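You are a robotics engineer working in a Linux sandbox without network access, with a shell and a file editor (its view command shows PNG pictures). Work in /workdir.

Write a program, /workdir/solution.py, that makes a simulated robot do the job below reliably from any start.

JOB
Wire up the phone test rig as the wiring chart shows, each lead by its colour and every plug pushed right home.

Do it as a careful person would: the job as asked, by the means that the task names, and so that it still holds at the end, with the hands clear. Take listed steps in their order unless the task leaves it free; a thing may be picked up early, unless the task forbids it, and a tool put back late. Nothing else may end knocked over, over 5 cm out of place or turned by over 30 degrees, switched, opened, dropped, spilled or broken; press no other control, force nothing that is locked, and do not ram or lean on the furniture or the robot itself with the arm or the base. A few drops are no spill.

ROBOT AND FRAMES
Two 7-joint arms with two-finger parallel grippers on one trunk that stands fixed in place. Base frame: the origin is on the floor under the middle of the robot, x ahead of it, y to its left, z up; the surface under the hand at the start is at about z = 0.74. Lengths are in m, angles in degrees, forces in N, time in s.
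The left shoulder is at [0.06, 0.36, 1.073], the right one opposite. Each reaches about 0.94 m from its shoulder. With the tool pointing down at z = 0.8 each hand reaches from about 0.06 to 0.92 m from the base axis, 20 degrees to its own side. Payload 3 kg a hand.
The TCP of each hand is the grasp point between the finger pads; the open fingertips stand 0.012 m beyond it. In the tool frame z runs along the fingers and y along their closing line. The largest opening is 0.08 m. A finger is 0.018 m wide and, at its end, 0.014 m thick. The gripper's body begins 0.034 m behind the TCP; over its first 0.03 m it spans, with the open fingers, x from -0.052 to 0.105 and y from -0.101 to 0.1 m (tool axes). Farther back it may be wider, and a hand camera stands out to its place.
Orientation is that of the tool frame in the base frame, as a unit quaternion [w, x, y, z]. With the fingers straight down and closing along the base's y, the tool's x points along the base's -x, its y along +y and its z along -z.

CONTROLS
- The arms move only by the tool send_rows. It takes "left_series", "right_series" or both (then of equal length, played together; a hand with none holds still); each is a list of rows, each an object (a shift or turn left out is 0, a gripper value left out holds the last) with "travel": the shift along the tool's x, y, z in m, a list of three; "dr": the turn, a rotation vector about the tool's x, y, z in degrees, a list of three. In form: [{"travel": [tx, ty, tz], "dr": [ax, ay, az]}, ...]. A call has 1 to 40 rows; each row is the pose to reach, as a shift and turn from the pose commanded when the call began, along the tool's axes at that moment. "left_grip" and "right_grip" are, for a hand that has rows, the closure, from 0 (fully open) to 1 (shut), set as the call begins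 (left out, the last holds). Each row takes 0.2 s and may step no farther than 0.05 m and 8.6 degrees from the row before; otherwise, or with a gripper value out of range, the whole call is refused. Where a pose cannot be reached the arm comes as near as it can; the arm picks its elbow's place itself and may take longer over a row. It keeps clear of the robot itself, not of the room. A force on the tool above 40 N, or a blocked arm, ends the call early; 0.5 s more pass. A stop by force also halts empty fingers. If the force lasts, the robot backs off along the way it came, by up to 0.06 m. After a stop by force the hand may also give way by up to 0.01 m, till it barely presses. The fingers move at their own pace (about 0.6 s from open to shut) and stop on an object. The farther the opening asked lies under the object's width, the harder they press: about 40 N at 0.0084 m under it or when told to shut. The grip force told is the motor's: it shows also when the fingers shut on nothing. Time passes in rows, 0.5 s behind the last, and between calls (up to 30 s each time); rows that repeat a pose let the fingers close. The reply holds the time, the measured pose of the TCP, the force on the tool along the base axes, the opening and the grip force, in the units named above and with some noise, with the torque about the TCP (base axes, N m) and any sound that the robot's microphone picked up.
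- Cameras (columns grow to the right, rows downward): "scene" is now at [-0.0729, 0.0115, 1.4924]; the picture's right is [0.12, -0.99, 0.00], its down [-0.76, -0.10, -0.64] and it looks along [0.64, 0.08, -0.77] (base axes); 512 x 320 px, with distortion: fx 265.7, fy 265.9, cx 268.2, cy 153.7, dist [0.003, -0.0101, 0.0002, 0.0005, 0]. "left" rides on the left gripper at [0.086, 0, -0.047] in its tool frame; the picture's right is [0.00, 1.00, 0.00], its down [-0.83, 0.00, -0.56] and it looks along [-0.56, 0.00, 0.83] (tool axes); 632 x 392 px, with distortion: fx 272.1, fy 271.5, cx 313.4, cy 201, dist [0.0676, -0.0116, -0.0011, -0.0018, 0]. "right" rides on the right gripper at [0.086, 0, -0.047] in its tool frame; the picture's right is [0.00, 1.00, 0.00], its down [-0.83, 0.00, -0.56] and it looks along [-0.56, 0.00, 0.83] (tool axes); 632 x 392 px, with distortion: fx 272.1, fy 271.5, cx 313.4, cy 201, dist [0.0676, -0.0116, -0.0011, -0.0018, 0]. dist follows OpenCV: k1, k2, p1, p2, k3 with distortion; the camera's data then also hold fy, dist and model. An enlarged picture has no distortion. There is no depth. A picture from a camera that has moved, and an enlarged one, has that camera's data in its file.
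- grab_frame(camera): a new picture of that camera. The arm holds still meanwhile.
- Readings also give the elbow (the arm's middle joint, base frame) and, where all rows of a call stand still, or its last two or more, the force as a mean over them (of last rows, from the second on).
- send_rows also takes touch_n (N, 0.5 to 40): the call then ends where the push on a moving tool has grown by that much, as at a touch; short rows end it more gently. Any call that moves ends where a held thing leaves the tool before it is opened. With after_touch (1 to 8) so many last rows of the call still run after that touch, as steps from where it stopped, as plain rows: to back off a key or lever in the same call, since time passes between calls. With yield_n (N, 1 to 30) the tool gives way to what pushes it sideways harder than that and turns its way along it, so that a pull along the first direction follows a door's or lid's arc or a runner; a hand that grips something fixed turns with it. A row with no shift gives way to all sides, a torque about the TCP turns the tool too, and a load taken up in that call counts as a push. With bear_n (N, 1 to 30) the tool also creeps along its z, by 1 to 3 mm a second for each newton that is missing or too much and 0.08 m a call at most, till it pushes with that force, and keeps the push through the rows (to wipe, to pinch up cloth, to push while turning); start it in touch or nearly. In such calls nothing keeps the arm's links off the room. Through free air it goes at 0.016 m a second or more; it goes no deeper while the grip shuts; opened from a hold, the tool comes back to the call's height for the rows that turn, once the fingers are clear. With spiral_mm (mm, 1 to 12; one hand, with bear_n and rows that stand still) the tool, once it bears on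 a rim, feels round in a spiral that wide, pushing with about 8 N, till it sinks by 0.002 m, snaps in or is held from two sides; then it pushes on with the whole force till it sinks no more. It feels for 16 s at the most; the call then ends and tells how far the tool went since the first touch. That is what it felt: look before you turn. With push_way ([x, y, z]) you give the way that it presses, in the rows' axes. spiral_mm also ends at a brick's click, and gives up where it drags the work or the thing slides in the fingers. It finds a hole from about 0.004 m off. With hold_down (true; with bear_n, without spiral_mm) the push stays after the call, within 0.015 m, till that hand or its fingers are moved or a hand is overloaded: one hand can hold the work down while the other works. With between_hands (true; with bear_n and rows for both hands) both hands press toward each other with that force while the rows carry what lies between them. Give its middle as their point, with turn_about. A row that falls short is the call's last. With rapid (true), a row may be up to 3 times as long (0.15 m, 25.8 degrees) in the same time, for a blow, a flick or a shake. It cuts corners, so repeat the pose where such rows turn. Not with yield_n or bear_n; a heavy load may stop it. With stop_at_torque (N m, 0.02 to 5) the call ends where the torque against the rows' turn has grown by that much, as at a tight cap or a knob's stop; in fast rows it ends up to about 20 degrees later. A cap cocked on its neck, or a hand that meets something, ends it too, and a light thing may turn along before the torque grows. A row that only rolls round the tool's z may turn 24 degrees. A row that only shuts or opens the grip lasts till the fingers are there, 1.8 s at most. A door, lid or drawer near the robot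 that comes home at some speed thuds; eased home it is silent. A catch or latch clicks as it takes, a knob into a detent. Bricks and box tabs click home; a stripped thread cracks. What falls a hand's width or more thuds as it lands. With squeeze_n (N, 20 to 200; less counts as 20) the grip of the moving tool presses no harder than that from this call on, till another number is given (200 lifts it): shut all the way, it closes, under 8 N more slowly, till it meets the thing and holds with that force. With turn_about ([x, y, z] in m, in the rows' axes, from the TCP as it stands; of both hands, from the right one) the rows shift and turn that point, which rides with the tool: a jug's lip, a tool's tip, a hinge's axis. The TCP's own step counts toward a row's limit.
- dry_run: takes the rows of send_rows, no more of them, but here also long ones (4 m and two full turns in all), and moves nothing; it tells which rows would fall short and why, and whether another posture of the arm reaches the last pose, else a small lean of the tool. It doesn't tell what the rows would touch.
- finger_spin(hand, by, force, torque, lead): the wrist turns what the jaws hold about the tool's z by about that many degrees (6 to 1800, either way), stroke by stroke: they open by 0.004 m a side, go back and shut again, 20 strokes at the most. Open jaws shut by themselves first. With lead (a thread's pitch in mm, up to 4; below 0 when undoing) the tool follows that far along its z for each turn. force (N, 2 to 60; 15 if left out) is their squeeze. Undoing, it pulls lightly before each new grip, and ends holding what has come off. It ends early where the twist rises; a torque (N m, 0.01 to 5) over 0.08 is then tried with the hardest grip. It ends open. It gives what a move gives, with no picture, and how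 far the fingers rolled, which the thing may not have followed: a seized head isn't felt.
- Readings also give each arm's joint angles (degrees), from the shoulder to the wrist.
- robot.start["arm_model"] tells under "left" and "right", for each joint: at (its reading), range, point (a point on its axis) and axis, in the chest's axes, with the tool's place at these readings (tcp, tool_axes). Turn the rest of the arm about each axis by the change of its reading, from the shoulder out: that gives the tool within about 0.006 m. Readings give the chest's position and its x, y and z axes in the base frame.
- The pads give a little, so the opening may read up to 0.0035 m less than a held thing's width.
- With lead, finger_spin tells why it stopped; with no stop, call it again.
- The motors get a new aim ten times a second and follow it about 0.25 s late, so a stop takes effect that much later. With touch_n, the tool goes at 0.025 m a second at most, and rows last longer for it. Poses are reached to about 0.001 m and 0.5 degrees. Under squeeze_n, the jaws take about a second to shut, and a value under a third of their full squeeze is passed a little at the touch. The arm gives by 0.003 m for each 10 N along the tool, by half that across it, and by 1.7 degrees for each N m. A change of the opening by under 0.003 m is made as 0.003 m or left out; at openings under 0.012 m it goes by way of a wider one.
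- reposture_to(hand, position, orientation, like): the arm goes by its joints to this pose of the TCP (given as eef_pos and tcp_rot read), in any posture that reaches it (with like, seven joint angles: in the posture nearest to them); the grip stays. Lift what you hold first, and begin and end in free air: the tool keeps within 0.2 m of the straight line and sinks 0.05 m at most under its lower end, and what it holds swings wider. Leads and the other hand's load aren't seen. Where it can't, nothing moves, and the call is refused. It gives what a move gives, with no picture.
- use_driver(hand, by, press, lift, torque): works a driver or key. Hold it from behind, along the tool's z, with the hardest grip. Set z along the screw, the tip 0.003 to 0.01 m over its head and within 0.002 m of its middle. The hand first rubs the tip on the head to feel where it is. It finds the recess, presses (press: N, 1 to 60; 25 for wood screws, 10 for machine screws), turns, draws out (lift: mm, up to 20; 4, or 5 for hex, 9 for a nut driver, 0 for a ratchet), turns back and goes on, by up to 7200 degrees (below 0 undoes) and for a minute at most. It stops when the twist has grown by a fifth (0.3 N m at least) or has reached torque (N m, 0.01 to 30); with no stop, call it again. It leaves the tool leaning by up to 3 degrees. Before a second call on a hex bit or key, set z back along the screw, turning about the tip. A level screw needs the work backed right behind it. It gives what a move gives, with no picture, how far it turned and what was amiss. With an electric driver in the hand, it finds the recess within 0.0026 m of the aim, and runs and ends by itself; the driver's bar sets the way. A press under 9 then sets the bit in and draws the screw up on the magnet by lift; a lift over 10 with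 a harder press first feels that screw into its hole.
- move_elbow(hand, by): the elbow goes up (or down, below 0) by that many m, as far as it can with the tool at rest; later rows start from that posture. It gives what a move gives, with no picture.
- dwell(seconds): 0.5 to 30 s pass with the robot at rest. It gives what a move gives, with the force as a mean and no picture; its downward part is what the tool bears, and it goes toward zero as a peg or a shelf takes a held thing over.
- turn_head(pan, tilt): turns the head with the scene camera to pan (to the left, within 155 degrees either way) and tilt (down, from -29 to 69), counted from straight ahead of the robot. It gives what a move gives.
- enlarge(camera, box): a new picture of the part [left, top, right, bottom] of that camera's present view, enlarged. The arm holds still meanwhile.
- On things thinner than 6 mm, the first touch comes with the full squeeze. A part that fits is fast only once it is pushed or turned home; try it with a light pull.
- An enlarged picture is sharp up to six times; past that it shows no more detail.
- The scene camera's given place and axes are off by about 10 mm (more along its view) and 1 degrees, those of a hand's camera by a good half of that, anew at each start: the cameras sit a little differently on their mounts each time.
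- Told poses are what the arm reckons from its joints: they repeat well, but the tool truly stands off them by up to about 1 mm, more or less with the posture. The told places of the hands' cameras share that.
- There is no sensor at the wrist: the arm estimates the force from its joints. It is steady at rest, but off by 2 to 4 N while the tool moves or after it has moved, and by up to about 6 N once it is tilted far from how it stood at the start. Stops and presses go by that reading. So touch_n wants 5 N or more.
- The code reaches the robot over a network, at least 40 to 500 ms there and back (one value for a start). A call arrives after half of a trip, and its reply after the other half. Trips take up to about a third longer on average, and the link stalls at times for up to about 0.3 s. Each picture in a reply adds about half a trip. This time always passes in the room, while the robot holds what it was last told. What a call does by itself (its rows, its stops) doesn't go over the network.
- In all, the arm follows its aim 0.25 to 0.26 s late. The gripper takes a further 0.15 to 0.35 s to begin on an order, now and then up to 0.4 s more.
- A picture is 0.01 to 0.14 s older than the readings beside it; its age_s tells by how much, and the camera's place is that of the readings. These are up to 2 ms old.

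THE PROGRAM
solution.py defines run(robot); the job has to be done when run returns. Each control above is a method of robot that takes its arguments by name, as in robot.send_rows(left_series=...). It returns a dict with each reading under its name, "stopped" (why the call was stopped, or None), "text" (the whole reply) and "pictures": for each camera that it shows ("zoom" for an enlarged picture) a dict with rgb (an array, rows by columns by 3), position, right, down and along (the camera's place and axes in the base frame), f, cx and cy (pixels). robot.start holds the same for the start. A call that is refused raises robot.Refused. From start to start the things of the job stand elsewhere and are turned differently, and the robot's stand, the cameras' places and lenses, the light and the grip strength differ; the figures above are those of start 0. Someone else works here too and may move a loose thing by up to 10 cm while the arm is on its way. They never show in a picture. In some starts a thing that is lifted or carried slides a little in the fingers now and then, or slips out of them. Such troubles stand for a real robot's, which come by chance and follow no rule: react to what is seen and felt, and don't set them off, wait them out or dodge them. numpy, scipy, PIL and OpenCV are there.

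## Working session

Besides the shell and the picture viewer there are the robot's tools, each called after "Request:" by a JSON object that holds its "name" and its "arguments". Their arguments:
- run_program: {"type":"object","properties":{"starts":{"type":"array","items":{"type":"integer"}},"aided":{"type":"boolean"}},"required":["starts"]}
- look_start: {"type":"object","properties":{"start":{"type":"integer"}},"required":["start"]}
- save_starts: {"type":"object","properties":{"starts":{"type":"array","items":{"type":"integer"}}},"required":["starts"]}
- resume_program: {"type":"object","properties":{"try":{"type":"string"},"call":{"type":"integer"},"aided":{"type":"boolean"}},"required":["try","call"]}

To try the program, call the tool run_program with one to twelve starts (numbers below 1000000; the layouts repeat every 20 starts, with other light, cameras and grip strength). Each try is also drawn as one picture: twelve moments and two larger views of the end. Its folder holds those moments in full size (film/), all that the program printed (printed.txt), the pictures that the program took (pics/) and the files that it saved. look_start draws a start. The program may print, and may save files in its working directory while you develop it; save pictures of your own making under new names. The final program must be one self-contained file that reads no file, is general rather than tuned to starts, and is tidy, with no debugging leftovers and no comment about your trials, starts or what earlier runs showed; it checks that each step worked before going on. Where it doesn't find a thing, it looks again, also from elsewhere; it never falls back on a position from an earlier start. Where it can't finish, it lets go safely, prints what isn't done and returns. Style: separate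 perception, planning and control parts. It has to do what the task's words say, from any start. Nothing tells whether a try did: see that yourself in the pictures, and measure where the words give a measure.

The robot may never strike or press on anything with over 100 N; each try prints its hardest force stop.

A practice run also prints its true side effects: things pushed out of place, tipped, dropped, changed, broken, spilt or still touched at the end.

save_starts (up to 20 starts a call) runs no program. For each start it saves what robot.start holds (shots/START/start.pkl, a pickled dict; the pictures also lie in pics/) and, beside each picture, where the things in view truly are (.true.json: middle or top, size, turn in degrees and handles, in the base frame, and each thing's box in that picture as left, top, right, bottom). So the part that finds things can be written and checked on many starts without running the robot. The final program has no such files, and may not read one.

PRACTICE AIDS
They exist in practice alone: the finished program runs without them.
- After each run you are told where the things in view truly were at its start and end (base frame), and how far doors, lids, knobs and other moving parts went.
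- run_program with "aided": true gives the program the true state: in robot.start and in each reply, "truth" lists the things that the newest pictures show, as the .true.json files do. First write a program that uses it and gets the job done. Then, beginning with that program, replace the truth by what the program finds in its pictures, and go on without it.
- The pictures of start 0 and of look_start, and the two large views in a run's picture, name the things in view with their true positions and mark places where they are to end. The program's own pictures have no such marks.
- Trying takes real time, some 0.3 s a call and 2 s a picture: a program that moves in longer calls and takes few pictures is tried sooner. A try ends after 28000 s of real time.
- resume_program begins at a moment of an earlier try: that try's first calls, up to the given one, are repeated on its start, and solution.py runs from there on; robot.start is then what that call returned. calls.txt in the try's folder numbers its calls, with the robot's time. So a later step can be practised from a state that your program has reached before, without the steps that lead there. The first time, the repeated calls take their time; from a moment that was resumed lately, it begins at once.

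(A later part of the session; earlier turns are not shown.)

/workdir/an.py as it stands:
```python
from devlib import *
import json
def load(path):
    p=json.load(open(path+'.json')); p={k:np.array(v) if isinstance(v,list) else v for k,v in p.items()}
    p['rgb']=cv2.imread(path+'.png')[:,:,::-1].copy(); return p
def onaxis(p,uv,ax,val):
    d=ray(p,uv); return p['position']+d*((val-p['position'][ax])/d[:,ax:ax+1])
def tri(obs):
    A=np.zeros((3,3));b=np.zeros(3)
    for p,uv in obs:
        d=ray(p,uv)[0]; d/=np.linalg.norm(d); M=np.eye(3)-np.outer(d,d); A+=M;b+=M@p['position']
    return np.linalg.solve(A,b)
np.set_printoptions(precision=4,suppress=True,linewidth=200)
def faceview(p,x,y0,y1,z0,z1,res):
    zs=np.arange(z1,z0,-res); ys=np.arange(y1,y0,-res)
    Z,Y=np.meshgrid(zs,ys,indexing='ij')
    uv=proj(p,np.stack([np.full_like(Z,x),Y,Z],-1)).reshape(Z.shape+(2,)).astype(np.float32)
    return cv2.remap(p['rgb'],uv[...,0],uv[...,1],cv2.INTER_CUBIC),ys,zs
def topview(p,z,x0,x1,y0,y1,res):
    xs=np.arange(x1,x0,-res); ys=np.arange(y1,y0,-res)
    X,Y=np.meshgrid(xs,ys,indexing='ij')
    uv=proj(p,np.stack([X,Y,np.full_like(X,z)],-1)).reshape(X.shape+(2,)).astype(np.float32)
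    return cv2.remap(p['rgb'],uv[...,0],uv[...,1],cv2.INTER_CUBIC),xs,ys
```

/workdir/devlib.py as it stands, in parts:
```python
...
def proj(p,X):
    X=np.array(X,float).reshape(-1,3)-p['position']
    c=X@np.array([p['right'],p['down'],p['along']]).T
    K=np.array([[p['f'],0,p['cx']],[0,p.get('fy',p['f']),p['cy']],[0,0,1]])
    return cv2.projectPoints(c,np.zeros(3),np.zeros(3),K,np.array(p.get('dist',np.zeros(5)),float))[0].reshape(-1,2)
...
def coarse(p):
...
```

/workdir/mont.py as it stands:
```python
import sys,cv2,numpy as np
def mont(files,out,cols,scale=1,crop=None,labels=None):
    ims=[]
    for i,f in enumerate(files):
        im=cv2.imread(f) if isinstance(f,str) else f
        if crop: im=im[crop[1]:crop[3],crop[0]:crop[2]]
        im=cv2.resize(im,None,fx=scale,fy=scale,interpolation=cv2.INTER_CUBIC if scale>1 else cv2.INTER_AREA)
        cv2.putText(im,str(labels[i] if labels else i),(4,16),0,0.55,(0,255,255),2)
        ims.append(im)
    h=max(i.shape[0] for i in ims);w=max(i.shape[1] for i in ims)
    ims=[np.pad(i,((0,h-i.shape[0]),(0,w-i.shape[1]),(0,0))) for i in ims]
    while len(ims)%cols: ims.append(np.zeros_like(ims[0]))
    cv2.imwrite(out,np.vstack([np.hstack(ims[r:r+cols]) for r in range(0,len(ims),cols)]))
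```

View /workdir/tmp/a.png

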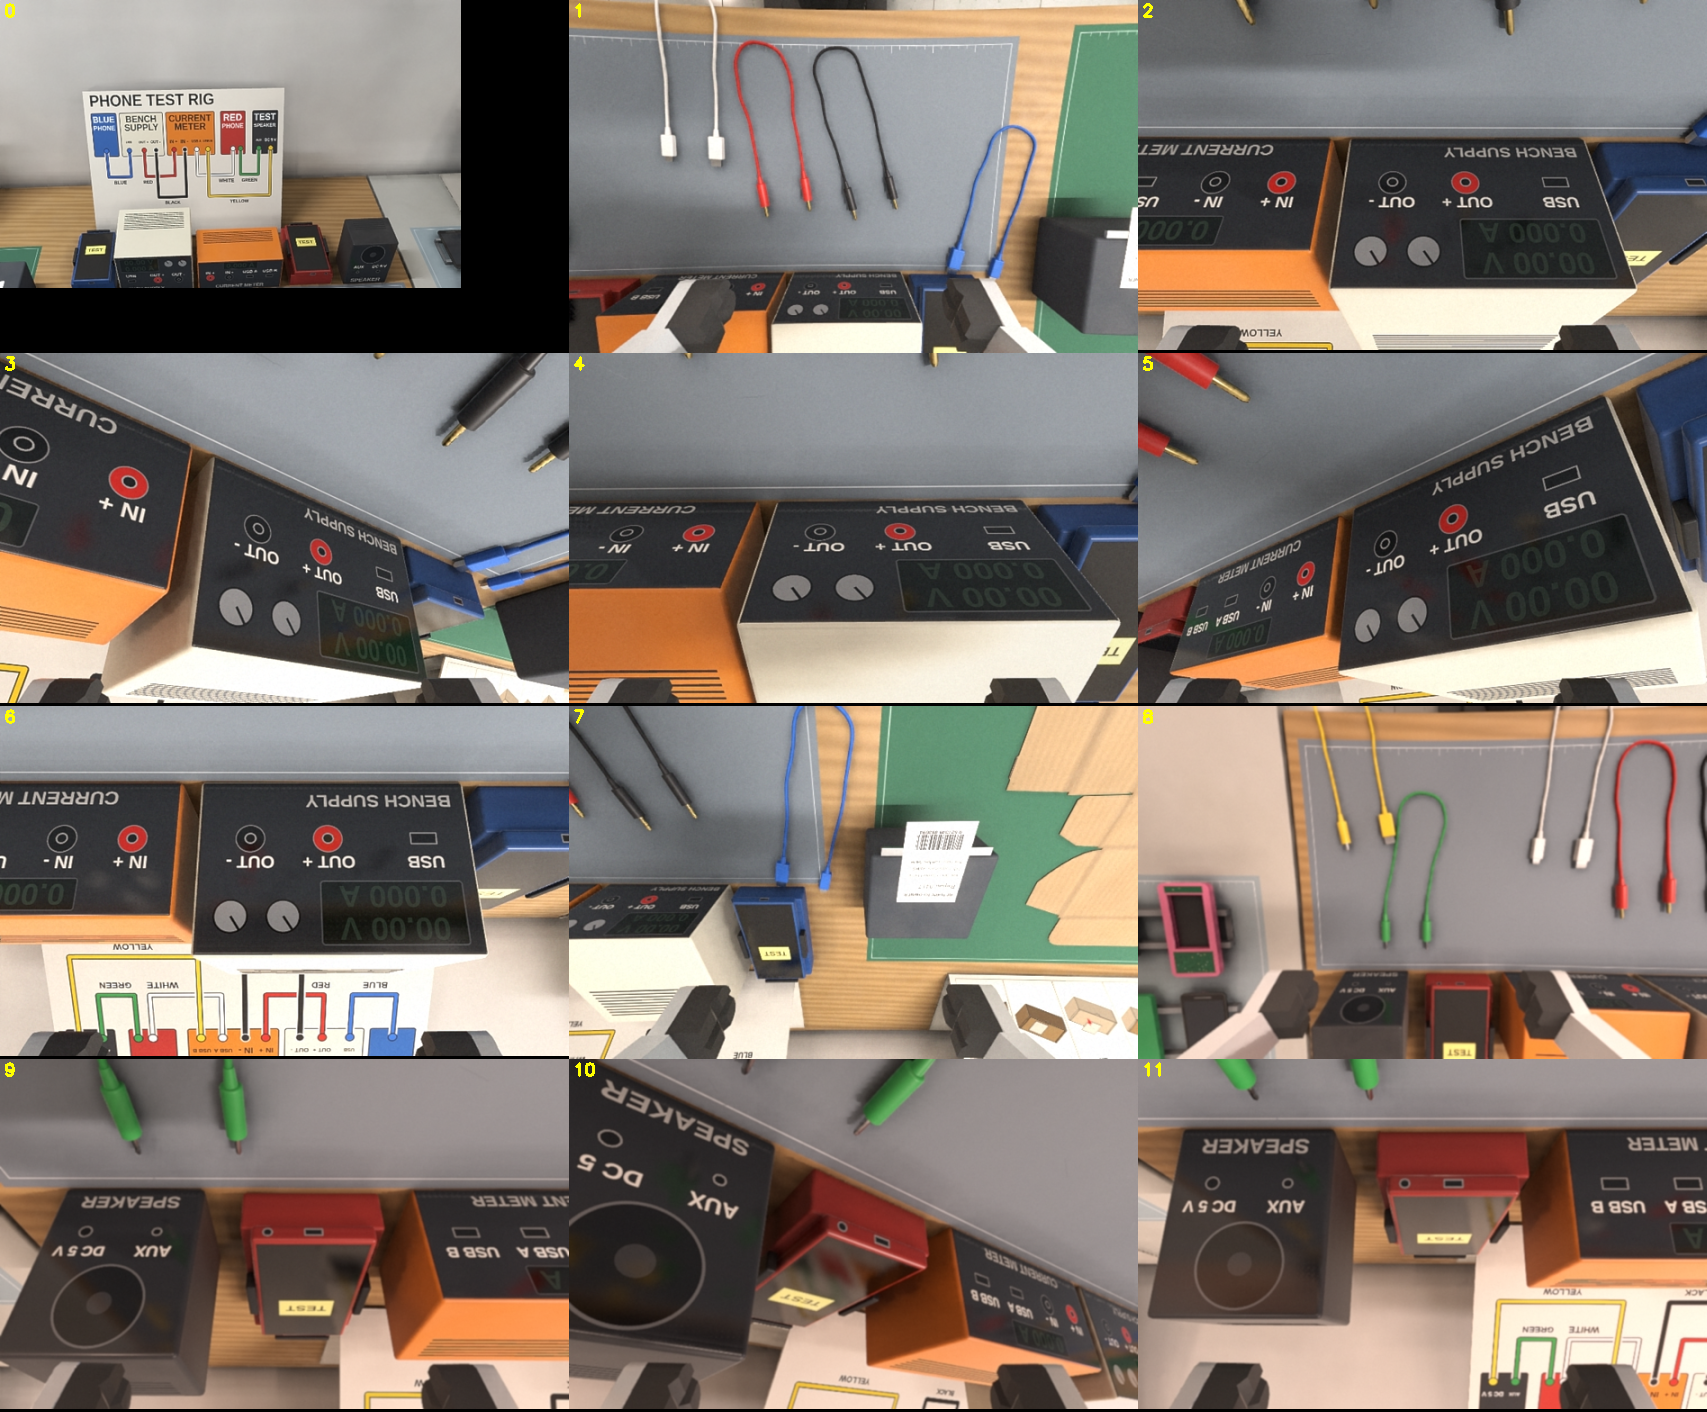

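```bash
cd /workdir; cat > sock.py <<'E'
from an import *
from scipy.optimize import least_squares
from scipy import ndimage as ndi
SOCK=[('phone',0.296),('usb',0.219),('banana',0.167),('banana',0.125),('banana',0.060),('banana',0.022),('usb',-0.020),('usb',-0.060),('phone',-0.149),('audio',-0.175),('audio',-0.241),('power',-0.283)]
SHAPE={'phone':[(0.0053,0.0023)],'usb':[(0.0072,0.00335)],'banana':[(0.0029,),(0.008,)],'audio':[(0.0025,)],'power':[(0.0035,)]}
def outline(kind,Y,Z,sig):
    t=0
    for s in SHAPE[kind]:
        d=np.hypot(Y,Z)-s[0] if len(s)==1 else np.maximum(abs(Y)-s[0],abs(Z)-s[1])
        t=t+np.exp(-0.5*(d/sig)**2)
    return t.astype(np.float32)
def ridge(im,res):
    g=im.min(2).astype(np.float32)
    g=np.log(g+25)
    return cv2.GaussianBlur(g,(0,0),0.0002/res)-cv2.GaussianBlur(g,(0,0),0.0009/res)
def peak(c):
    i,j=np.unravel_index(np.argmax(c),c.shape)
    if not(0<i<c.shape[0]-1 and 0<j<c.shape[1]-1): return i,j,0
    f=lambda a,b,c:0.5*(a-c)/(a-2*b+c-1e-12)
    return i+f(*c[i-1:i+2,j]),j+f(*c[i,j-1:j+2]),c[i,j]
def find_socket(p,S,kind,search,res=0.00015):
    s=SHAPE[kind][-1]; hy,hz=s[0]+0.0012,s[-1]+0.0012
    ny,nz,ns=int(hy/res),int(hz/res),int(search/res)
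    Z,Y=np.meshgrid(-np.arange(-nz-ns,nz+ns+1)*res,-np.arange(-ny-ns,ny+ns+1)*res,indexing='ij')
    uv=proj(p,np.stack([0*Y,Y,Z],-1)+S).reshape(Z.shape+(2,)).astype(np.float32)
    im=cv2.remap(p['rgb'],uv[...,0],uv[...,1],cv2.INTER_CUBIC,borderMode=cv2.BORDER_REPLICATE)
    t=outline(kind,Y,Z,0.0004); t=(t-cv2.GaussianBlur(t,(0,0),0.0009/res))[ns:-ns,ns:-ns]
    i,j,sc=peak(cv2.matchTemplate(ridge(im,res),t,cv2.TM_CCOEFF_NORMED))
    X=S+[0,-(j-ns)*res,-(i-ns)*res]
    c=proj(p,X+np.array([[0,a*hy,b*hz] for a in(-1,1) for b in(-1,1)]))
    h,w=p['rgb'].shape[:2]
    if c.min()<0 or (c>[w-1,h-1]).any(): sc=0
    return X,sc
def find_row(p,c,idx,res=0.0004):
    best=(-1,None)
    y0=min(SOCK[i][1] for i in idx)-0.012; y1=max(SOCK[i][1] for i in idx)+0.012
    Z,Y=np.meshgrid(np.arange(0.01,-0.01,-res),np.arange(y1,y0,-res),indexing='ij')
    t=sum(outline(SOCK[i][0],Y-SOCK[i][1],Z,0.0007) for i in idx); t=t-cv2.GaussianBlur(t,(0,0),0.0015/res)
    for dx in np.arange(-0.04,0.04,0.002):
        im,ys,zs=faceview(p,c[0]+dx,c[1]+y0-0.04,c[1]+y1+0.04,c[2]-0.04,c[2]+0.04,res)
        r=np.clip(ridge(im,res),-0.08,0.08)
        i,j,sc=peak(cv2.matchTemplate(r,t,cv2.TM_CCORR))
        if sc>best[0]: best=(sc,np.array([c[0]+dx,ys[0]-j*res-y1,zs[0]-i*res-0.01]))
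    return best
def calib(p,k):
    A=np.array([p['right'],p['down'],p['along']]).T
    A2=A@Rot.from_rotvec(k[3:6]).as_matrix()
    q=dict(p); q['position']=p['position']+A@k[:3]; q['right'],q['down'],q['along']=A2.T
    q['f']=p['f']*(1+k[6])
    if 'fy' in p: q['fy']=p['fy']*(1+k[6])
    return q
def survey(pics,c,idx,free=0.003,fs=0.003,verbose=False):
    sc,o=find_row(pics[0],c,idx)
    S0=np.array([o+[0,y,0] for _,y in SOCK]); k=np.zeros(7); S=S0.copy()
    for it,search in enumerate((0.008,0.003,0.002)):
        obs=[]
        for n,p in enumerate(pics):
            q=calib(p,k)
            for i in range(12):
                u=proj(q,S[i])[0]
                if not(0<u[0]<632 and 0<u[1]<392) or (S[i]-q['position'])@q['along']<0.05: continue
                if it==0 and SOCK[i][0] in('audio','power') and n: continue
                X,sc=find_socket(q,S[i],SOCK[i][0],search)
                if sc>0.55: obs.append((n,i,proj(q,X)[0],sc))
        def res(v):
            k=v[:7]; S=S0+v[7:10]+v[10:].reshape(12,3)
            qs=[calib(p,k) for p in pics]
            r=[(proj(qs[n],S[i])[0]-uv)/0.5 for n,i,uv,_ in obs]
            return np.concatenate(r+[k[:3]/0.006,k[3:6]/0.01,k[6:]/fs,v[10:]/(free if it else 0.001)])
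        v=least_squares(res,np.zeros(46),loss='soft_l1',x_scale=0.001).x
        k=v[:7]; S=S0+v[7:10]+v[10:].reshape(12,3)
    r=res(v)[:2*len(obs)].reshape(-1,2)*0.5
    if verbose:
        for n in range(len(pics)): print('  ',n,[(i,round(sc,2),*np.round(e,1).tolist()) for (m,i,_,sc),e in zip(obs,r) if m==n])
    return k,S,sorted(set(o[1] for o in obs)),np.sqrt((r**2).mean()),len(obs)
if __name__=='__main__':
  for s in [1,0,3,4,10,17]:
    L=pickle.load(open(f'runs/004_start{s}/log.pkl','rb'))
    c=coarse(load(f'shots/{s}/pics/000_scene'))
    for h,idx in(('left',range(0,6)),('right',range(6,12))):
        pics=[l['pic'] for l in L if l['cam']==h and l['tag']=='cal']
        k,S,seen,rms,n=survey(pics,c,idx,verbose=False)
        print(s,h,'t',k[:3]*1000,'r',np.degrees(k[3:6]),'f',round(k[6],4),'rms',round(rms,2),n, 'coarse err',np.round((c-S[6]-[0,0.02,0])*1000))
        print('   x',np.round(S[seen,0]*1000,1),'\n   y',seen[0],np.round((S[seen,1]-S[6,1]-0.02)*1000,1),round(S[6,1],4),'\n   z',np.round(S[seen,2]*1000,1))
E
time python3 sock.py
```

```text
1 left t [-0.8202 -2.6094  4.593 ] r [-0.4906  0.0556  0.4036] f 0.0008 rms 0.34 26 coarse err [17. 19.  1.]
   x [704.4 703.9 703.9 703.7 703.5 704.  703.6 703.5] 
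   y 0 [296.5 217.  166.  124.6  61.5  22.1 -20.  -60. ] 0.0434 
   z [775.8 775.4 774.9 774.6 774.  774.2 773.8 773.7]
1 right t [-0. -0.  0.] r [ 0.0007  0.0086 -0.1143] f -0.0 rms 0.01 5 coarse err [ 4. 19.  5.]
   x [716.8 716.5 716.4 716.1 715.9] 
   y 5 [  22.   -20.   -60.  -148.6 -175.3] 0.0427 
   z [770.6 770.3 770.2 769.7 769.7]
0 left t [-4.9389  0.1724  3.1375] r [ 0.1006  0.4369 -0.288 ] f 0.0001 rms 0.15 30 coarse err [-10.   9.   0.]
   x [704.9 705.1 705.3 705.2 705.2 705.2 705.3 705.4] 
   y 0 [298.2 217.5 165.6 123.7  60.2  22.5 -20.  -59.9] -0.058 
   z [775.9 775.5 775.4 775.3 775.2 775.1 774.8 774.7]
0 right t [ -3.7597   0.0305 -14.5722] r [-0.1873  0.2196  0.9482] f -0.0024 rms 0.46 26 coarse err [-13.   7.  -0.]
   x [708.7 708.3 707.9 707.1 706.4 705.9 705. ] 
   y 5 [  23.   -20.   -61.2 -151.8 -179.6 -245.2 -287.2] -0.0561 
   z [775.6 775.  774.9 774.3 774.5 774.1 774.1]
3 left t [ 0.748   1.6504 -2.7392] r [ 0.59   -0.5444  0.1017] f 0.0001 rms 0.23 27 coarse err [ 6. 18. -2.]
   x [604.  604.3 604.6 604.6 604.4 604.9 605.1 605.3 605.3] 
   y 0 [ 297.7  217.4  165.8  124.    60.6   22.5  -20.   -60.  -149.1] -0.0582 
   z [775.9 776.  776.1 776.2 776.5 776.4 776.6 776.7 777. ]
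3 right t [3.2375 0.9074 1.8288] r [-0.4313 -0.3637  0.0313] f 0.0006 rms 0.21 28 coarse err [ 7. 19. -1.]
   x [604.6 604.1 604.3 604.1 604.2 604.1 604.3] 
   y 5 [  22.3  -20.   -59.8 -148.5 -175.4 -240.1 -282.2] -0.0588 
   z [776.3 776.1 776.1 776.  776.  776.  775.7]
4 left t [ 1.5665 -0.1095  5.3861] r [-0.7989  0.3674  1.1678] f -0.0001 rms 0.31 31 coarse err [-26.   0.  -0.]
   x [656.2 655.8 656.1 656.1 656.1 655.7 655.1 655.  654.7] 
   y 0 [ 301.8  219.5  167.   124.4   59.7   21.6  -20.   -60.  -148.9] -0.008 
   z [776.7 776.4 776.  775.7 775.4 775.4 775.5 775.4 775.1]
4 right t [-0.3262 -1.3656 -6.5491] r [-0.5677  0.4518  0.345 ] f -0.0002 rms 0.19 31 coarse err [-26.   1.  -2.]
   x [656.1 655.5 655.5 655.4 655.5 655.5 655.3] 
   y 5 [  22.3  -20.   -60.  -149.  -176.  -241.  -282.8] -0.0084 
   z [776.9 776.9 776.9 776.7 776.6 776.5 776.4]
10 left t [ 2.1128 -1.0264 11.3058] r [ 0.2988  0.0495 -0.1427] f 0.0 rms 0.21 25 coarse err [ 25. -13.  -1.]
   x [602.9 604.4 604.7 604.7 604.7 604.1 603.7 603.6] 
   y 0 [297.2 219.1 166.8 124.5  60.1  22.3 -20.  -60. ] -0.1579 
   z [777.4 776.  775.8 775.7 775.6 776.  775.8 775.8]
10 right t [0. 0. 0.] r [0. 0. 0.] f 0.0 rms nan 0 coarse err [-32. -22. -22.]/workdir/sock.py:75: RuntimeWarning: Mean of empty slice.
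  return k,S,sorted(set(o[1] for o in obs)),np.sqrt((r**2).mean()),len(obs)
numpy/_core/_methods.py:144: RuntimeWarning: invalid value encountered in scalar divide
  ret = ret.dtype.type(ret / rcount)
Traceback (most recent call last):
  File "/workdir/sock.py", line 84, in <module>
    print('   x',np.round(S[seen,0]*1000,1),'\n   y',seen[0],np.round((S[seen,1]-S[6,1]-0.02)*1000,1),round(S[6,1],4),'\n   z',np.round(S[seen,2]*1000,1))
                                                     ~~~~^^^
IndexError: list index out of range

real	0m47.188s
user	1m19.176s
sys	0m7.858s
```

```bash
cd /workdir; mkdir -p src; cat > src/10_geometry.py <<'E'

# ======================================================================
# Geometry
# ======================================================================

TOOL_DOWN = np.diag([-1.0, 1.0, -1.0])
EX, EY, EZ = np.eye(3)


def attitude(yaw=0.0, lean=0.0, roll=0.0):
    """Tool frame with the fingers down, leaning ahead by `lean` towards the heading `yaw`."""
    return Rotation.from_euler("ZYX", [yaw, -lean, roll], degrees=True).as_matrix() @ TOOL_DOWN


def heading(yaw):
    return np.array([np.cos(np.radians(yaw)), np.sin(np.radians(yaw)), 0.0])


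def turn(vector):
    return Rotation.from_rotvec(vector).as_matrix()


def unit(v):
    return v / (np.linalg.norm(v, axis=-1, keepdims=True) + 1e-12)


def wrap(angle):
    return (angle + 180.0) % 360.0 - 180.0


class View:
    """A picture with its camera, corrected by `mount` (shift and turn in the camera's axes)."""

    def __init__(self, picture, mount=None):
        self.picture = picture
        self.rgb = picture["rgb"]
        self.size = np.array(self.rgb.shape[1::-1])
        self.axes = np.array([picture["right"], picture["down"], picture["along"]], float).T
        self.position = np.array(picture["position"], float)
        if mount is not None:
            self.position = self.position + self.axes @ mount[:3]
            self.axes = self.axes @ turn(mount[3:])
        self.focal = np.array([picture["f"], picture.get("fy", picture["f"])], float)
        self.centre = np.array([picture["cx"], picture["cy"]], float)
        self.dist = np.array(picture.get("dist", np.zeros(5)), float)

    def project(self, points):
        local = (np.asarray(points) - self.position) @ self.axes
        depth = np.maximum(local[..., 2], 1e-3)
        x, y = local[..., 0] / depth, local[..., 1] / depth
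        if self.dist.any():
            k1, k2, p1, p2, k3 = self.dist
            r2 = np.minimum(x * x + y * y, 3.0)
            radial = 1 + r2 * (k1 + r2 * (k2 + r2 * k3))
            x, y = (x * radial + 2 * p1 * x * y + p2 * (r2 + 2 * x * x),
                    y * radial + p1 * (r2 + 2 * y * y) + 2 * p2 * x * y)
        return np.stack([x, y], -1) * self.focal + self.centre

    def shows(self, points, margin=0):
        pixels = self.project(points)
        return ((pixels >= margin) & (pixels <= self.size - 1 - margin)).all(-1)

    def rays(self, pixels):
        matrix = np.array([[self.focal[0], 0, self.centre[0]], [0, self.focal[1], self.centre[1]], [0, 0, 1]])
        flat = cv2.undistortPoints(np.array(pixels, float).reshape(-1, 1, 2), matrix, self.dist).reshape(-1, 2)
        return np.c_[flat, np.ones(len(flat))] @ self.axes.T

    def on_plane(self, pixels, axis, value):
        rays = self.rays(pixels)
        return self.position + rays * ((value - self.position[axis]) / rays[:, axis:axis + 1])

    def sample(self, points, image=None):
        """The picture's colours at a two-dimensional grid of points in the room."""
        pixels = self.project(points).astype(np.float32)
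        return cv2.remap(self.rgb if image is None else image, pixels[..., 0], pixels[..., 1],
                         cv2.INTER_CUBIC, borderMode=cv2.BORDER_REPLICATE)

    def box_round(self, point, zoom):
        half = self.size / zoom / 2
        middle = np.clip(self.project(point), half, self.size - half)
        return [int(round(v)) for v in (*(middle - half), *(middle + half))]


def grid(origin, down, right, rows, columns):
    """Points of a plane, `origin` in the middle, for View.sample."""
    i, j = np.mgrid[-rows:rows + 1, -columns:columns + 1]
    return origin + i[..., None] * down + j[..., None] * right
E
cat > src/20_rig.py <<'E'

# ======================================================================
# Perception: the rig and its sockets
# ======================================================================

def find_meter(view):
    """Rough middle of the meter's socket row from its orange lid, or None."""
    step = 0.002
    points = grid(np.array([0.70, 0.0, TABLE_Z + METER_HEIGHT]), -step * EX, -step * EY, 150, 300)
    hsv = cv2.cvtColor(view.sample(points), cv2.COLOR_RGB2HSV)
    orange = (hsv[..., 0] > 6) & (hsv[..., 0] < 19) & (hsv[..., 1] > 170) & (hsv[..., 2] > 80)
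    mask = (orange & view.shows(points)).astype(np.uint8)
    for operation in (cv2.MORPH_CLOSE, cv2.MORPH_OPEN):
        mask = cv2.morphologyEx(mask, operation, np.ones((7, 7)))
    count, labels, stats, _ = cv2.connectedComponentsWithStats(mask)
    for k in sorted(range(1, count), key=lambda k: -stats[k, 4]):
        if 0.14 < stats[k, 2] * step < 0.21 and 0.06 < stats[k, 3] * step < 0.13:
            lid = points[labels == k]
            middle = (lid.min(0) + lid.max(0)) / 2
            return np.array([middle[0] - 0.045, middle[1], TABLE_Z + SOCKET_HEIGHT])
    return None


def line_strength(rgb, step):
    """Stands out where a thin, light grey line is drawn on a dark or coloured face."""
    grey = np.log(rgb.min(2).astype(np.float32) + 25)
    return cv2.GaussianBlur(grey, (0, 0), 0.0002 / step) - cv2.GaussianBlur(grey, (0, 0), 0.0009 / step)


def socket_template(kind, step, blur):
    shapes = SOCKET_OUTLINES[kind]
    rows, columns = (int((shapes[-1][k] + 0.0015) / step) for k in (-1, 0))
    z, y = np.mgrid[-rows:rows + 1, -columns:columns + 1] * step
    drawn = np.zeros(z.shape, np.float32)
    for shape in shapes:
        off = np.hypot(y, z) - shape[0] if len(shape) == 1 else np.maximum(abs(y) - shape[0], abs(z) - shape[1])
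        drawn += np.exp(-0.5 * (off / blur) ** 2)
    return drawn - cv2.GaussianBlur(drawn, (0, 0), 0.0009 / step, borderType=cv2.BORDER_CONSTANT)


def best_match(scores):
    """Row and column of the highest score, from the middle and to part of a pixel, and that score."""
    i, j = np.unravel_index(np.argmax(scores), scores.shape)
    if not (0 < i < scores.shape[0] - 1 and 0 < j < scores.shape[1] - 1):
        return 0.0, 0.0, 0.0

    def vertex(a, b, c):
        return 0.5 * (a - c) / (a - 2 * b + c - 1e-9)

    return (i + vertex(*scores[i - 1:i + 2, j]) - scores.shape[0] // 2,
            j + vertex(*scores[i, j - 1:j + 2]) - scores.shape[1] // 2, float(scores[i, j]))


def socket_scores(view, place, kind, reach, step, blur):
    """How well the socket's outline matches at each shift within `reach` of `place`."""
    template = socket_template(kind, step, blur)
    extra = int(reach / step)
    points = grid(place, -step * EZ, -step * EY, template.shape[0] // 2 + extra, template.shape[1] // 2 + extra)
    lines = line_strength(view.sample(points), step) * view.shows(points)
    scores = cv2.matchTemplate(lines.astype(np.float32) + 1e-4 * np.cos(np.arange(lines.shape[1], dtype=np.float32)),
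                               template, cv2.TM_CCOEFF_NORMED)
    return np.nan_to_num(scores)


def find_socket(view, place, kind, reach=0.0025):
    """Where the socket shows on the face through `place`, or None."""
    step = 0.00015
    i, j, score = best_match(socket_scores(view, place, kind, reach, step, 0.0004))
    found = place - step * (i * EZ + j * EY)
    wide, high = SOCKET_OUTLINES[kind][-1][0], SOCKET_OUTLINES[kind][-1][-1]
    corners = grid(found, (high + 0.001) * EZ, (wide + 0.001) * EY, 1, 1)
    return found if score > 0.55 and view.shows(corners).all() else None


def find_socket_row(view, middle, reach):
    """Where the middle of the meter's socket row seems to be in this view, or None."""
    step, best, found = 0.0004, 2.0, None
    for dx in np.arange(-reach, reach, 0.003):
        total = 0.0
        for socket in SOCKETS:
            place = middle + [dx, socket.offset, 0]
            if view.shows(place, -30):
                scores = socket_scores(view, place, socket.kind, reach, step, 0.0006)
                total = total + cv2.GaussianBlur(cv2.dilate(np.maximum(scores, 0), np.ones((5, 5))), (0, 0), 1.0)
        if np.ndim(total):
            i, j, score = best_match(total)
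            if score > best:
                best, found = score, middle + [dx, -j * step, -i * step]
    return found


def adjust_bundle(pictures, sightings, places):
    """Camera mount and socket places that agree best with the sightings (picture, socket, pixel)."""
    which, socket, pixels = (np.array(column) for column in zip(*sightings))

    def unpack(v):
        moved = places + v[6:9] + np.cross(v[9:12], places - places.mean(0)) + v[12:].reshape(-1, 3)
        return v[:6], moved

    def misfit(v):
        mount, moved = unpack(v)
        seen = np.array([View(p, mount).project(moved) for p in pictures])[which, socket]
        return np.r_[(seen - pixels).ravel() / 0.3, v[:3] / 0.008, v[3:6] / 0.015, v[9:12] / 0.01, v[12:] / 0.0004]

    start = least_squares(misfit, np.zeros(12 + places.size), x_scale=0.001, max_nfev=10).x
    fit = least_squares(misfit, start, loss="cauchy", f_scale=2.0, x_scale=0.001, max_nfev=20)
    errors = np.linalg.norm(fit.fun[:pixels.size].reshape(-1, 2), axis=1) * 0.3
    return (*unpack(fit.x), errors)


def calibrate(pictures, middle):
    """From one hand's pictures of the sockets: its camera's mount and the sockets' places, or None."""
    offsets = np.array([[0, socket.offset, 0] for socket in SOCKETS])
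    guesses, reach = [], 0.05
    for picture in pictures:
        row = find_socket_row(View(picture), middle, reach)
        guesses.append(None if row is None else row + offsets)
        if row is not None:
            middle, reach = row, 0.024
    mount, places = None, middle + offsets
    for _ in range(2):
        sightings = []
        for n, (picture, guess) in enumerate(zip(pictures, guesses)):
            view = View(picture, mount)
            for k, socket in enumerate(SOCKETS):
                if guess is not None and view.shows(guess[k]):
                    found = find_socket(view, guess[k], socket.kind)
                    if found is not None:
                        sightings.append((n, k, view.project(found)))
        if len({s[0] for s in sightings}) < 4:
            return None
        mount, places, errors = adjust_bundle(pictures, sightings, places.mean(0) + offsets - offsets.mean(0))
        guesses = [places] * len(pictures)
    DEBUG(errors=errors)
    return (mount, places) if (errors < 1.0).sum() >= 16 and np.median(errors) < 0.6 else None
E
cat > src/00_head.py <<'E'
import pickle, time
from collections import namedtuple
import cv2
import numpy as np
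from scipy import ndimage
from scipy.optimize import least_squares
from scipy.spatial.transform import Rotation
DBG={}
def DEBUG(**k): DBG.update(k)
TABLE_Z=0.74; METER_HEIGHT=0.078; SOCKET_HEIGHT=0.0355
Socket=namedtuple("Socket","name kind offset")
SOCKETS=[Socket(*s) for s in (("blue phone","phone",0.2975),("supply USB","usb",0.2175),("supply OUT+","banana",0.166),("supply OUT-","banana",0.124),
 ("meter IN+","banana",0.0603),("meter IN-","banana",0.0223),("meter USB A","usb",-0.020),("meter USB B","usb",-0.060),
 ("red phone","phone",-0.1488),("red phone jack","audio",-0.1756),("speaker AUX","audio",-0.2405),("speaker DC","power",-0.2825))]
SOCKET_OUTLINES={'phone':[(0.0053,0.0023)],'usb':[(0.0072,0.00335)],'banana':[(0.0029,),(0.008,)],'audio':[(0.0025,)],'power':[(0.0035,)]}
E
cat > S.py <<'E'
import glob as _g, json
for _f in sorted(_g.glob('/workdir/src/*.py')): exec(compile(open(_f).read(),_f,'exec'))
from mont import mont
np.set_printoptions(precision=4,suppress=True,linewidth=200)
def load(path):
    p=json.load(open(path+'.json')); p['rgb']=cv2.imread(path+'.png')[:,:,::-1].copy(); return p
E
cat > t3.py <<'E'
from S import *
out={}
for s in [1,0,3,4,10,17]:
    L=pickle.load(open(f'runs/004_start{s}/log.pkl','rb'))
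    c=find_meter(View(load(f'shots/{s}/pics/000_scene')))
    for h,idx in(('left',range(0,8)),('right',range(5,12))):
        pics=[l['pic'] for l in L if l['cam']==h and l['tag']=='cal']
        t=time.time(); r=calibrate(pics,c)
        if r is None: print(s,h,'fail',DBG.get('errors')); continue
        k,S=r; e=DBG['errors']; out[s,h]=r; idx=list(idx)
        print(s,h,'t',np.round(k[:3]*1000,1),'r',np.round(np.degrees(k[3:6]),2),'med',np.median(e).round(2),e.max().round(1),len(e),'sec',round(time.time()-t,1),'s6',S[6])
        print('   x',np.round((S[idx,0]-S[6,0])*1000,1),'y',np.round((S[idx,1]-S[6,1]-0.02)*1000,1),'z',np.round((S[idx,2]-S[6,2])*1000,1))
pickle.dump(out,open('tmp/cal.pkl','wb'))
E
OMP_NUM_THREADS=1 python3 t3.py
```

```text
1 left t [-0.1 -2.   3.5] r [-0.23  0.02  0.43] med 0.29 2.2 27 sec 5.8 s6 [0.703  0.0441 0.7736]
   x [ 1.3  0.8  0.8  0.6  0.3  0.3  0.  -0.2] y [297.4 217.4 166.  124.2  60.6  22.3 -20.  -60. ] z [ 1.8  1.3  0.8  0.5  0.   0.4  0.  -0.2]
1 right t [  0.9  -3.  -14.7] r [-0.25 -0.41 -0.37] med 0.22 0.5 31 sec 5.5 s6 [0.7045 0.0421 0.7759]
   x [ 0.4  0.   0.1 -0.1 -0.1 -0.2 -0.4] y [  22.3  -20.   -60.  -149.  -176.  -240.9 -282.8] z [-0.1  0.  -0.1 -0.2 -0.3 -0.3 -0.3]
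0 left t [-4.9  0.2  3.3] r [ 0.11  0.42 -0.28] med 0.17 0.5 30 sec 5.9 s6 [ 0.7053 -0.0581  0.7748]
   x [-0.5 -0.2 -0.1 -0.1 -0.1 -0.1  0.   0.2] y [298.  217.4 165.6 123.8  60.3  22.5 -20.  -60. ] z [ 1.2  0.8  0.7  0.6  0.4  0.3  0.  -0.1]
0 right t [ -2.6   0.7 -11.7] r [-0.23 -0.08  1.12] med 0.34 2.8 32 sec 5.8 s6 [ 0.7088 -0.0583  0.776 ]
   x [ 0.7  0.  -0.6 -2.2 -2.6 -3.6 -4. ] y [  22.2  -20.   -60.5 -149.8 -176.7 -241.3 -283.1] z [ 0.6  0.  -0.1 -0.4 -0.5 -0.9 -1.2]
3 left t [ 0.8  1.7 -2.8] r [ 0.6  -0.55  0.1 ] med 0.28 0.8 27 sec 5.4 s6 [ 0.605  -0.0581  0.7766]
   x [-1.  -0.7 -0.4 -0.4 -0.5 -0.1  0.   0.1] y [297.7 217.4 165.7 123.9  60.4  22.3 -20.  -60. ] z [-0.8 -0.7 -0.6 -0.4 -0.2 -0.2  0.   0.1]
3 right t [3.3 0.8 1.7] r [-0.45 -0.39  0.04] med 0.23 0.7 28 sec 5.0 s6 [ 0.6042 -0.0586  0.776 ]
   x [ 0.4  0.   0.1 -0.1  0.  -0.1 -0. ] y [  22.3  -20.   -59.9 -148.6 -175.6 -240.3 -282.4] z [ 0.2  0.   0.  -0.  -0.  -0.  -0.2]
4 left t [2.2 0.5 7.7] r [-0.74  0.2   1.39] med 0.35 1.2 29 sec 6.1 s6 [ 0.6548 -0.0072  0.7751]
   x [ 1.4  0.9  1.   0.8  0.6  0.2  0.  -0.1] y [298.3 217.8 165.9 123.9  60.   22.3 -20.  -60. ] z [ 2.6  1.9  1.4  1.1  0.6  0.4  0.  -0.3]
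4 right t [-0.4 -1.4 -6.4] r [-0.6   0.47  0.35] med 0.21 0.5 31 sec 5.5 s6 [ 0.6555 -0.0085  0.7771]
   x [ 0.4  0.   0.  -0.1 -0.1 -0.1 -0.2] y [  22.1  -20.   -60.  -148.9 -175.8 -240.8 -282.6] z [ 0.   0.  -0.1 -0.3 -0.3 -0.5 -0.5]
10 left t [ 1.9 -0.8 12.7] r [ 0.33  0.12 -0.19] med 0.28 0.7 25 sec 5.3 s6 [ 0.6044 -0.1573  0.7757]
   x [-0.4  0.1  0.4  0.5  0.6  0.3  0.   0.1] y [297.8 217.9 166.1 124.1  60.2  22.4 -20.  -60. ] z [ 0.9  0.5  0.3  0.3  0.1  0.3  0.  -0.1]
10 right t [ 1.  -3.8 -4.4] r [-0.78 -0.25 -0.49] med 0.21 0.6 28 sec 4.9 s6 [ 0.6057 -0.1575  0.7771]
   x [ 0.6  0.  -0.3 -0.8 -0.9 -1.2 -1.5] y [  22.1  -20.   -60.  -148.7 -175.7 -240.6 -282.5] z [ 0.   0.  -0.2 -0.7 -0.8 -1.2 -1.4]
17 left t [ 6.9 -1.8  3.6] r [ 0.14  0.08 -0.05] med 0.23 4.0 28 sec 6.4 s6 [ 0.6545 -0.1078  0.7767]
   x [-0.1  0.   0.3  0.4  0.4  0.3  0.   0.1] y [297.7 217.8 166.  124.1  60.1  22.2 -20.  -60. ] z [-0.3 -0.2 -0.2 -0.2 -0.1  0.1  0.   0.1]
17 right t [ 1.6  2.1 -2.7] r [-0.35 -0.03 -0.45] med 0.34 0.9 28 sec 5.5 s6 [ 0.6542 -0.1078  0.7762]
   x [-0.1  0.   0.2  0.3  0.5  0.6  0.8] y [  21.6  -20.   -60.2 -149.4 -176.5 -241.6 -283.6] z [-0.1  0.   0.1  0.4  0.5  0.8  0.9]
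```

```bash
cd /workdir; cat >> S.py <<'E'
CAM_AXES=np.array([[0,1,0],[-0.828,0,-0.5607],[-0.5607,0,0.828]]).T
def toolframe(l,h):
    st=l['state']; q=st[h+'_tcp_rot']
    return np.array(st[h+'_eef_pos']),Rotation.from_quat([*q[1:],q[0]]).as_matrix()
E
cat > t4.py <<'E'
from S import *
cal=pickle.load(open('tmp/cal.pkl','rb'))
ims=[];lab=[]
for (s,h),(k,S) in cal.items():
    L=pickle.load(open(f'runs/004_start{s}/log.pkl','rb'))
    l=[l for l in L if l['cam']==h and l['tag']=='wide'][0]
    T,R=toolframe(l,h); v=View(l['pic'],k); v0=View(l['pic'])
    if s==1: print((v0.position-T)@R, R.T@v0.axes)
    row=[]
    for sgn in(-1,1):
        im=v.sample(grid(T+R@[0.009,sgn*0.044,0.004],R[:,2]*0.0001,R[:,1]*0.0001,150,130))
        im=im[:,:,::-1].copy()
        cv2.line(im,(0,230),(260,230),(0,0,255)); cv2.line(im,(130-sgn*40,0),(130-sgn*40,300),(0,0,255))
        row.append(im)
    ims.append(np.hstack(row)); lab.append(f'{s}{h}')
mont(ims,'tmp/a.png',3,1,labels=lab)
E
python3 t4.py
```

```text
[ 0.0863 -0.0011 -0.0481] [[ 0.001  -0.8279 -0.5609]
 [ 1.      0.0014 -0.0003]
 [ 0.001  -0.5609  0.8279]]
[ 0.0859 -0.0002 -0.0462] [[ 0.0027 -0.8276 -0.5614]
 [ 1.      0.0023  0.0014]
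 [ 0.0001 -0.5613  0.8275]]
```

View /workdir/tmp/a.png

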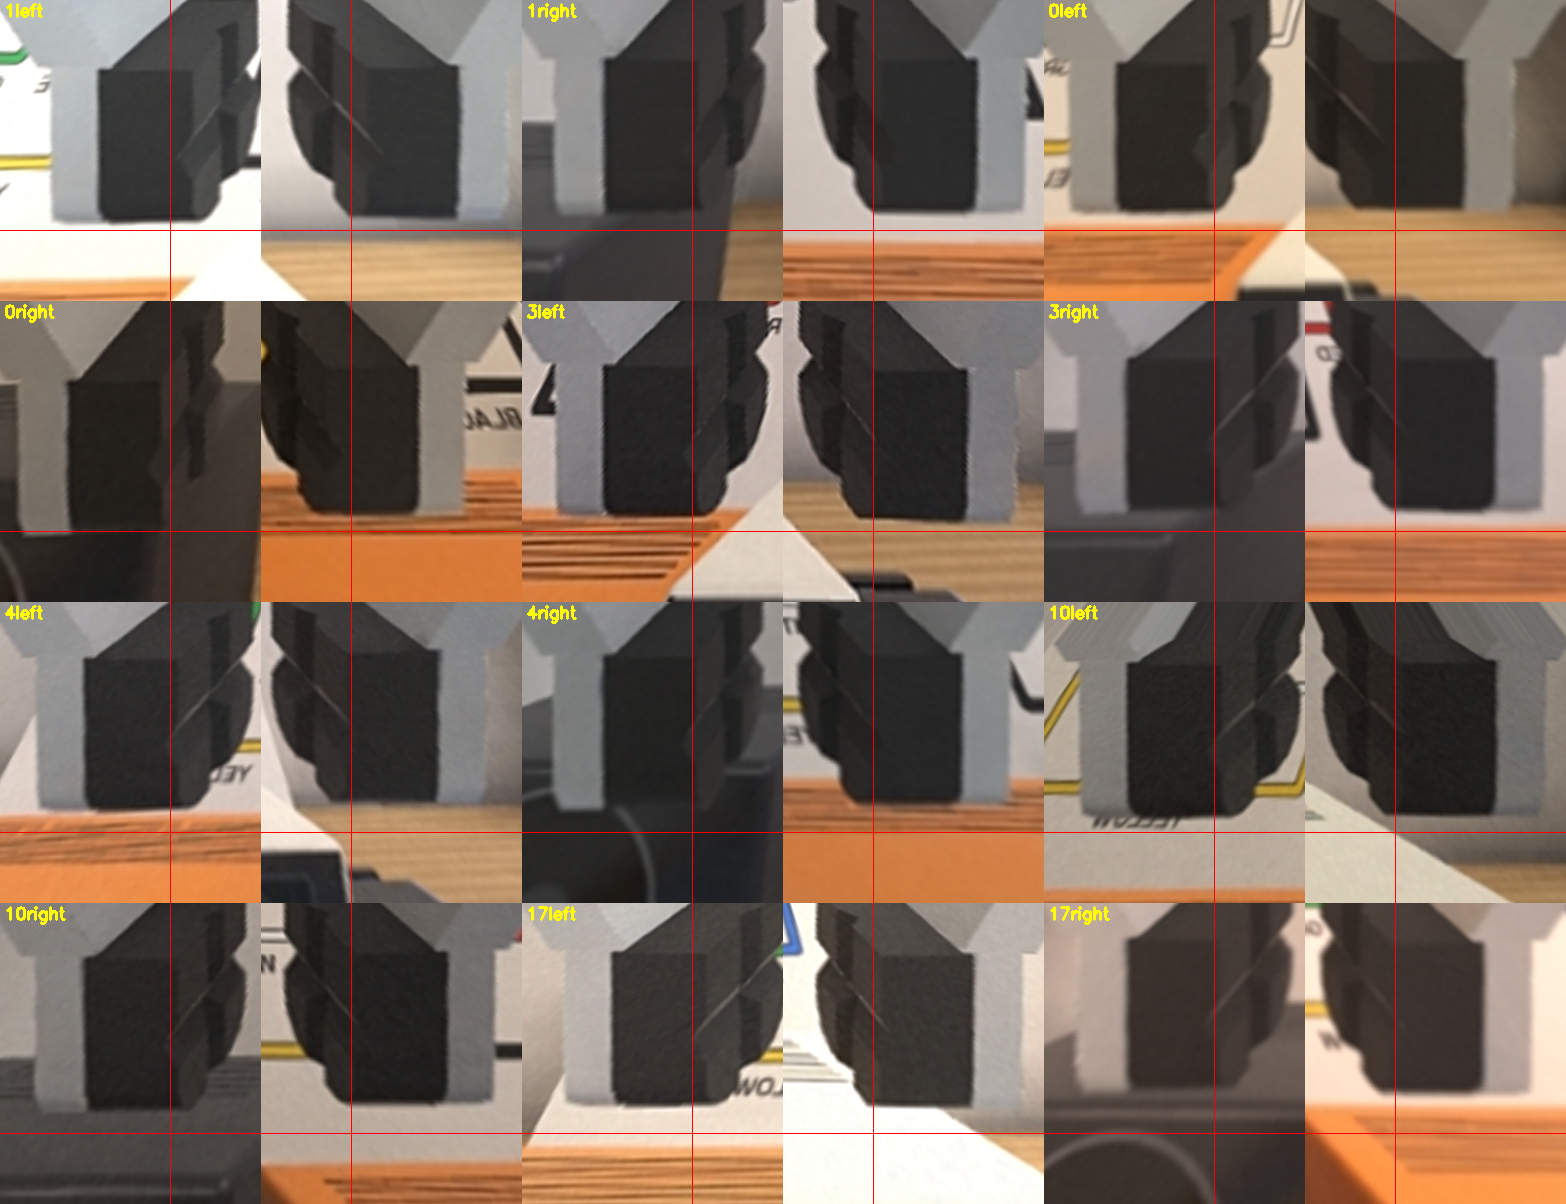

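```bash
cd /workdir; cat > dev.py <<'E'

LOG=[]; OUT=open('out.txt','w')
def say(*a): print(*a,file=OUT,flush=True)
np.set_printoptions(precision=4,suppress=True,linewidth=200)
CAMP=np.array([0.086,0,-0.047]); CAMA=np.array([-0.5607,0,0.828])
def lookpose(X,R,d): return X-R@(CAMP+CAMA*d)
def q2R(q): return Rotation.from_quat([*q[1:],q[0]]).as_matrix()
class Bot:
    def __init__(s,robot):
        s.r=robot; s.last=robot.start; s.cmd={h:s.pose(h) for h in('left','right')}; s.mount={'left':None,'right':None,'scene':None}
    def pose(s,h): return np.array(s.last[h+'_eef_pos']),q2R(s.last[h+'_tcp_rot'])
    def move(s,h,p,R=None,step=0.04,astep=7,grip=None,hold=1,tag='',**kw):
        p0,R0=s.cmd[h]; R=R0 if R is None else R; p=np.array(p,float)
        d=R0.T@(p-p0); w=Rotation.from_matrix(R0.T@R).as_rotvec(degrees=True)
        n=max(1,int(np.ceil(max(np.linalg.norm(d)/step,np.linalg.norm(w)/astep))))
        rows=[{'travel':(d*i/n).tolist(),'dr':(w*i/n).tolist()} for i in range(1,n+1)]
        rows+=[rows[-1]]*hold
        if grip is not None: kw[h+'_grip']=grip
        s.last=s.r.send_rows(**{h+'_series':rows[:40]},**kw)
        p1,R1=s.pose(h)
        s.cmd[h]=(p,R) if not(s.last['stopped'] or 'bear_n' in kw) else (p1,R)
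        say(tag,h,np.round(p,4),'err',np.round((p1-p)*1000,1),np.round(Rotation.from_matrix(R1@R.T).as_rotvec(degrees=True),1),'F',s.last[h+'_contact_force'],'gap',s.last[h+'_finger_gap'],s.last[h+'_finger_force'],s.last['stopped'],'t',s.last['time'],s.extra())
        return s.last
    def extra(s):
        return [l for l in s.last['text'].split('\n') if not l.startswith(('time','left_','right_','chest','head','left joints','right joints'))]
    def dwell(s,h,t=0.5):
        s.last=s.r.dwell(seconds=t); p1,R1=s.pose(h); p,R=s.cmd[h]
        say('  dwell err',np.round((p1-p)*1000,1),np.round(Rotation.from_matrix(R1@R.T).as_rotvec(degrees=True),1),'F',s.last[h+'_contact_force'],s.last[h+'_torque'],s.last[h+'_finger_gap'])
    def pic(s,cam,box=None,tag=''):
        r=s.r.grab_frame(camera=cam) if box is None else s.r.enlarge(camera=cam,box=box)
        p=r['pictures'][cam if box is None else 'zoom']; s.truth=r.get('truth')
        LOG.append(dict(cam=cam,box=box,pic=p,tag=tag,truth=r.get('truth'),mount=s.mount[cam],state={k:v for k,v in s.last.items() if k not in('pictures',)}))
        return View(p,s.mount[cam])
    def zoom(s,h,X,zoom,tag=''):
        T,R=s.pose(h); A=R@np.array([[0,1,0],[-0.828,0,-0.5607],[-0.5607,0,0.828]]).T
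        q=dict(s.r.start['pictures'][h]); q['position']=T+R@CAMP; q['right'],q['down'],q['along']=A.T
        return s.pic(h,View(q,s.mount[h]).box_round(np.array(X),zoom),tag)
    def survey(s,h,c):
        X=c+[0,0.155 if h=='left' else -0.15,0]; pics=[]
        for yaw,lean,d in ((0,28,0.22),(35,25,0.2),(0,0,0.2),(-35,25,0.2),(0,45,0.2)):
            R=attitude(yaw,lean); s.move(h,lookpose(X,R,d)+[0,0,0.04*(lean>30)+0.01],R,hold=3); s.dwell(h)
            pics.append(s.pic(h,[105,65,527,327],tag='cal').picture)
        s.mount[h],S=calibrate(pics,c); e=DBG['errors']
        say('cal',h,s.mount[h],np.median(e),e.max(),len(e),'\n',S.T)
        return S
    def save(s): pickle.dump(LOG,open('log.pkl','wb'))
E
cat > mk.sh <<'E'
#!/bin/bash
cat src/*.py dev.py $1 > solution.py
E
chmod +x mk.sh
cat > exp3.py <<'E'
def run(robot):
    b=Bot(robot)
    c=find_meter(View(robot.start['pictures']['scene']))
    plugs=[t for t in robot.start['truth'] if 'plug' in t['name']]
    b.move('right',[0.40,-0.5,1.05],attitude())
    b.dwell('right'); b.dwell('right'); b.dwell('right',2)
    for h in('left','right'):
        S=b.survey(h,c)
        if h=='right': plugs.append(dict(name='green',centre=[0.65,-0.09,0.745],yaw=-70))
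        for t in plugs:
            if (t['centre'][1]>0.07)!=(h=='left') or ('banana' in t['name'] and t['centre'][1] not in(0.138,0.252)): continue
            X=np.array(t['centre'])
            R=attitude(0,-30); b.move(h,lookpose(X,R,0.22),R,hold=3); b.zoom(h,X,3 if t['name']=='green' else 6,tag=t['name'])
        if h=='left':
            for y in (0.25,-0.2):
                X=c+[0.03,y*0.6,0.05]; R=attitude(0,10); b.move(h,lookpose(X,R,0.3),R,hold=3); b.pic(h,tag='dev')
            b.move(h,[0.55,0.25,0.95],attitude(),grip=0.85)
    R=attitude(90,56); X=np.array([0.52,0.25,0.99])
    b.move('right',[0.52,-0.1,0.99],attitude(90,0))
    b.move('right',lookpose(X,R,0.4),R,hold=3); b.zoom('right',X,3,'side'); b.zoom('right',X+[0.03,0,-0.03],6,'side')
    b.pic('left',tag='own')
    b.move('right',lookpose(X,R,0.4)+[0.08,0,-0.04],R,hold=3); b.zoom('right',X,3,'side')
    b.save()
E
./mk.sh exp3.py
```

```text
(no output)
```

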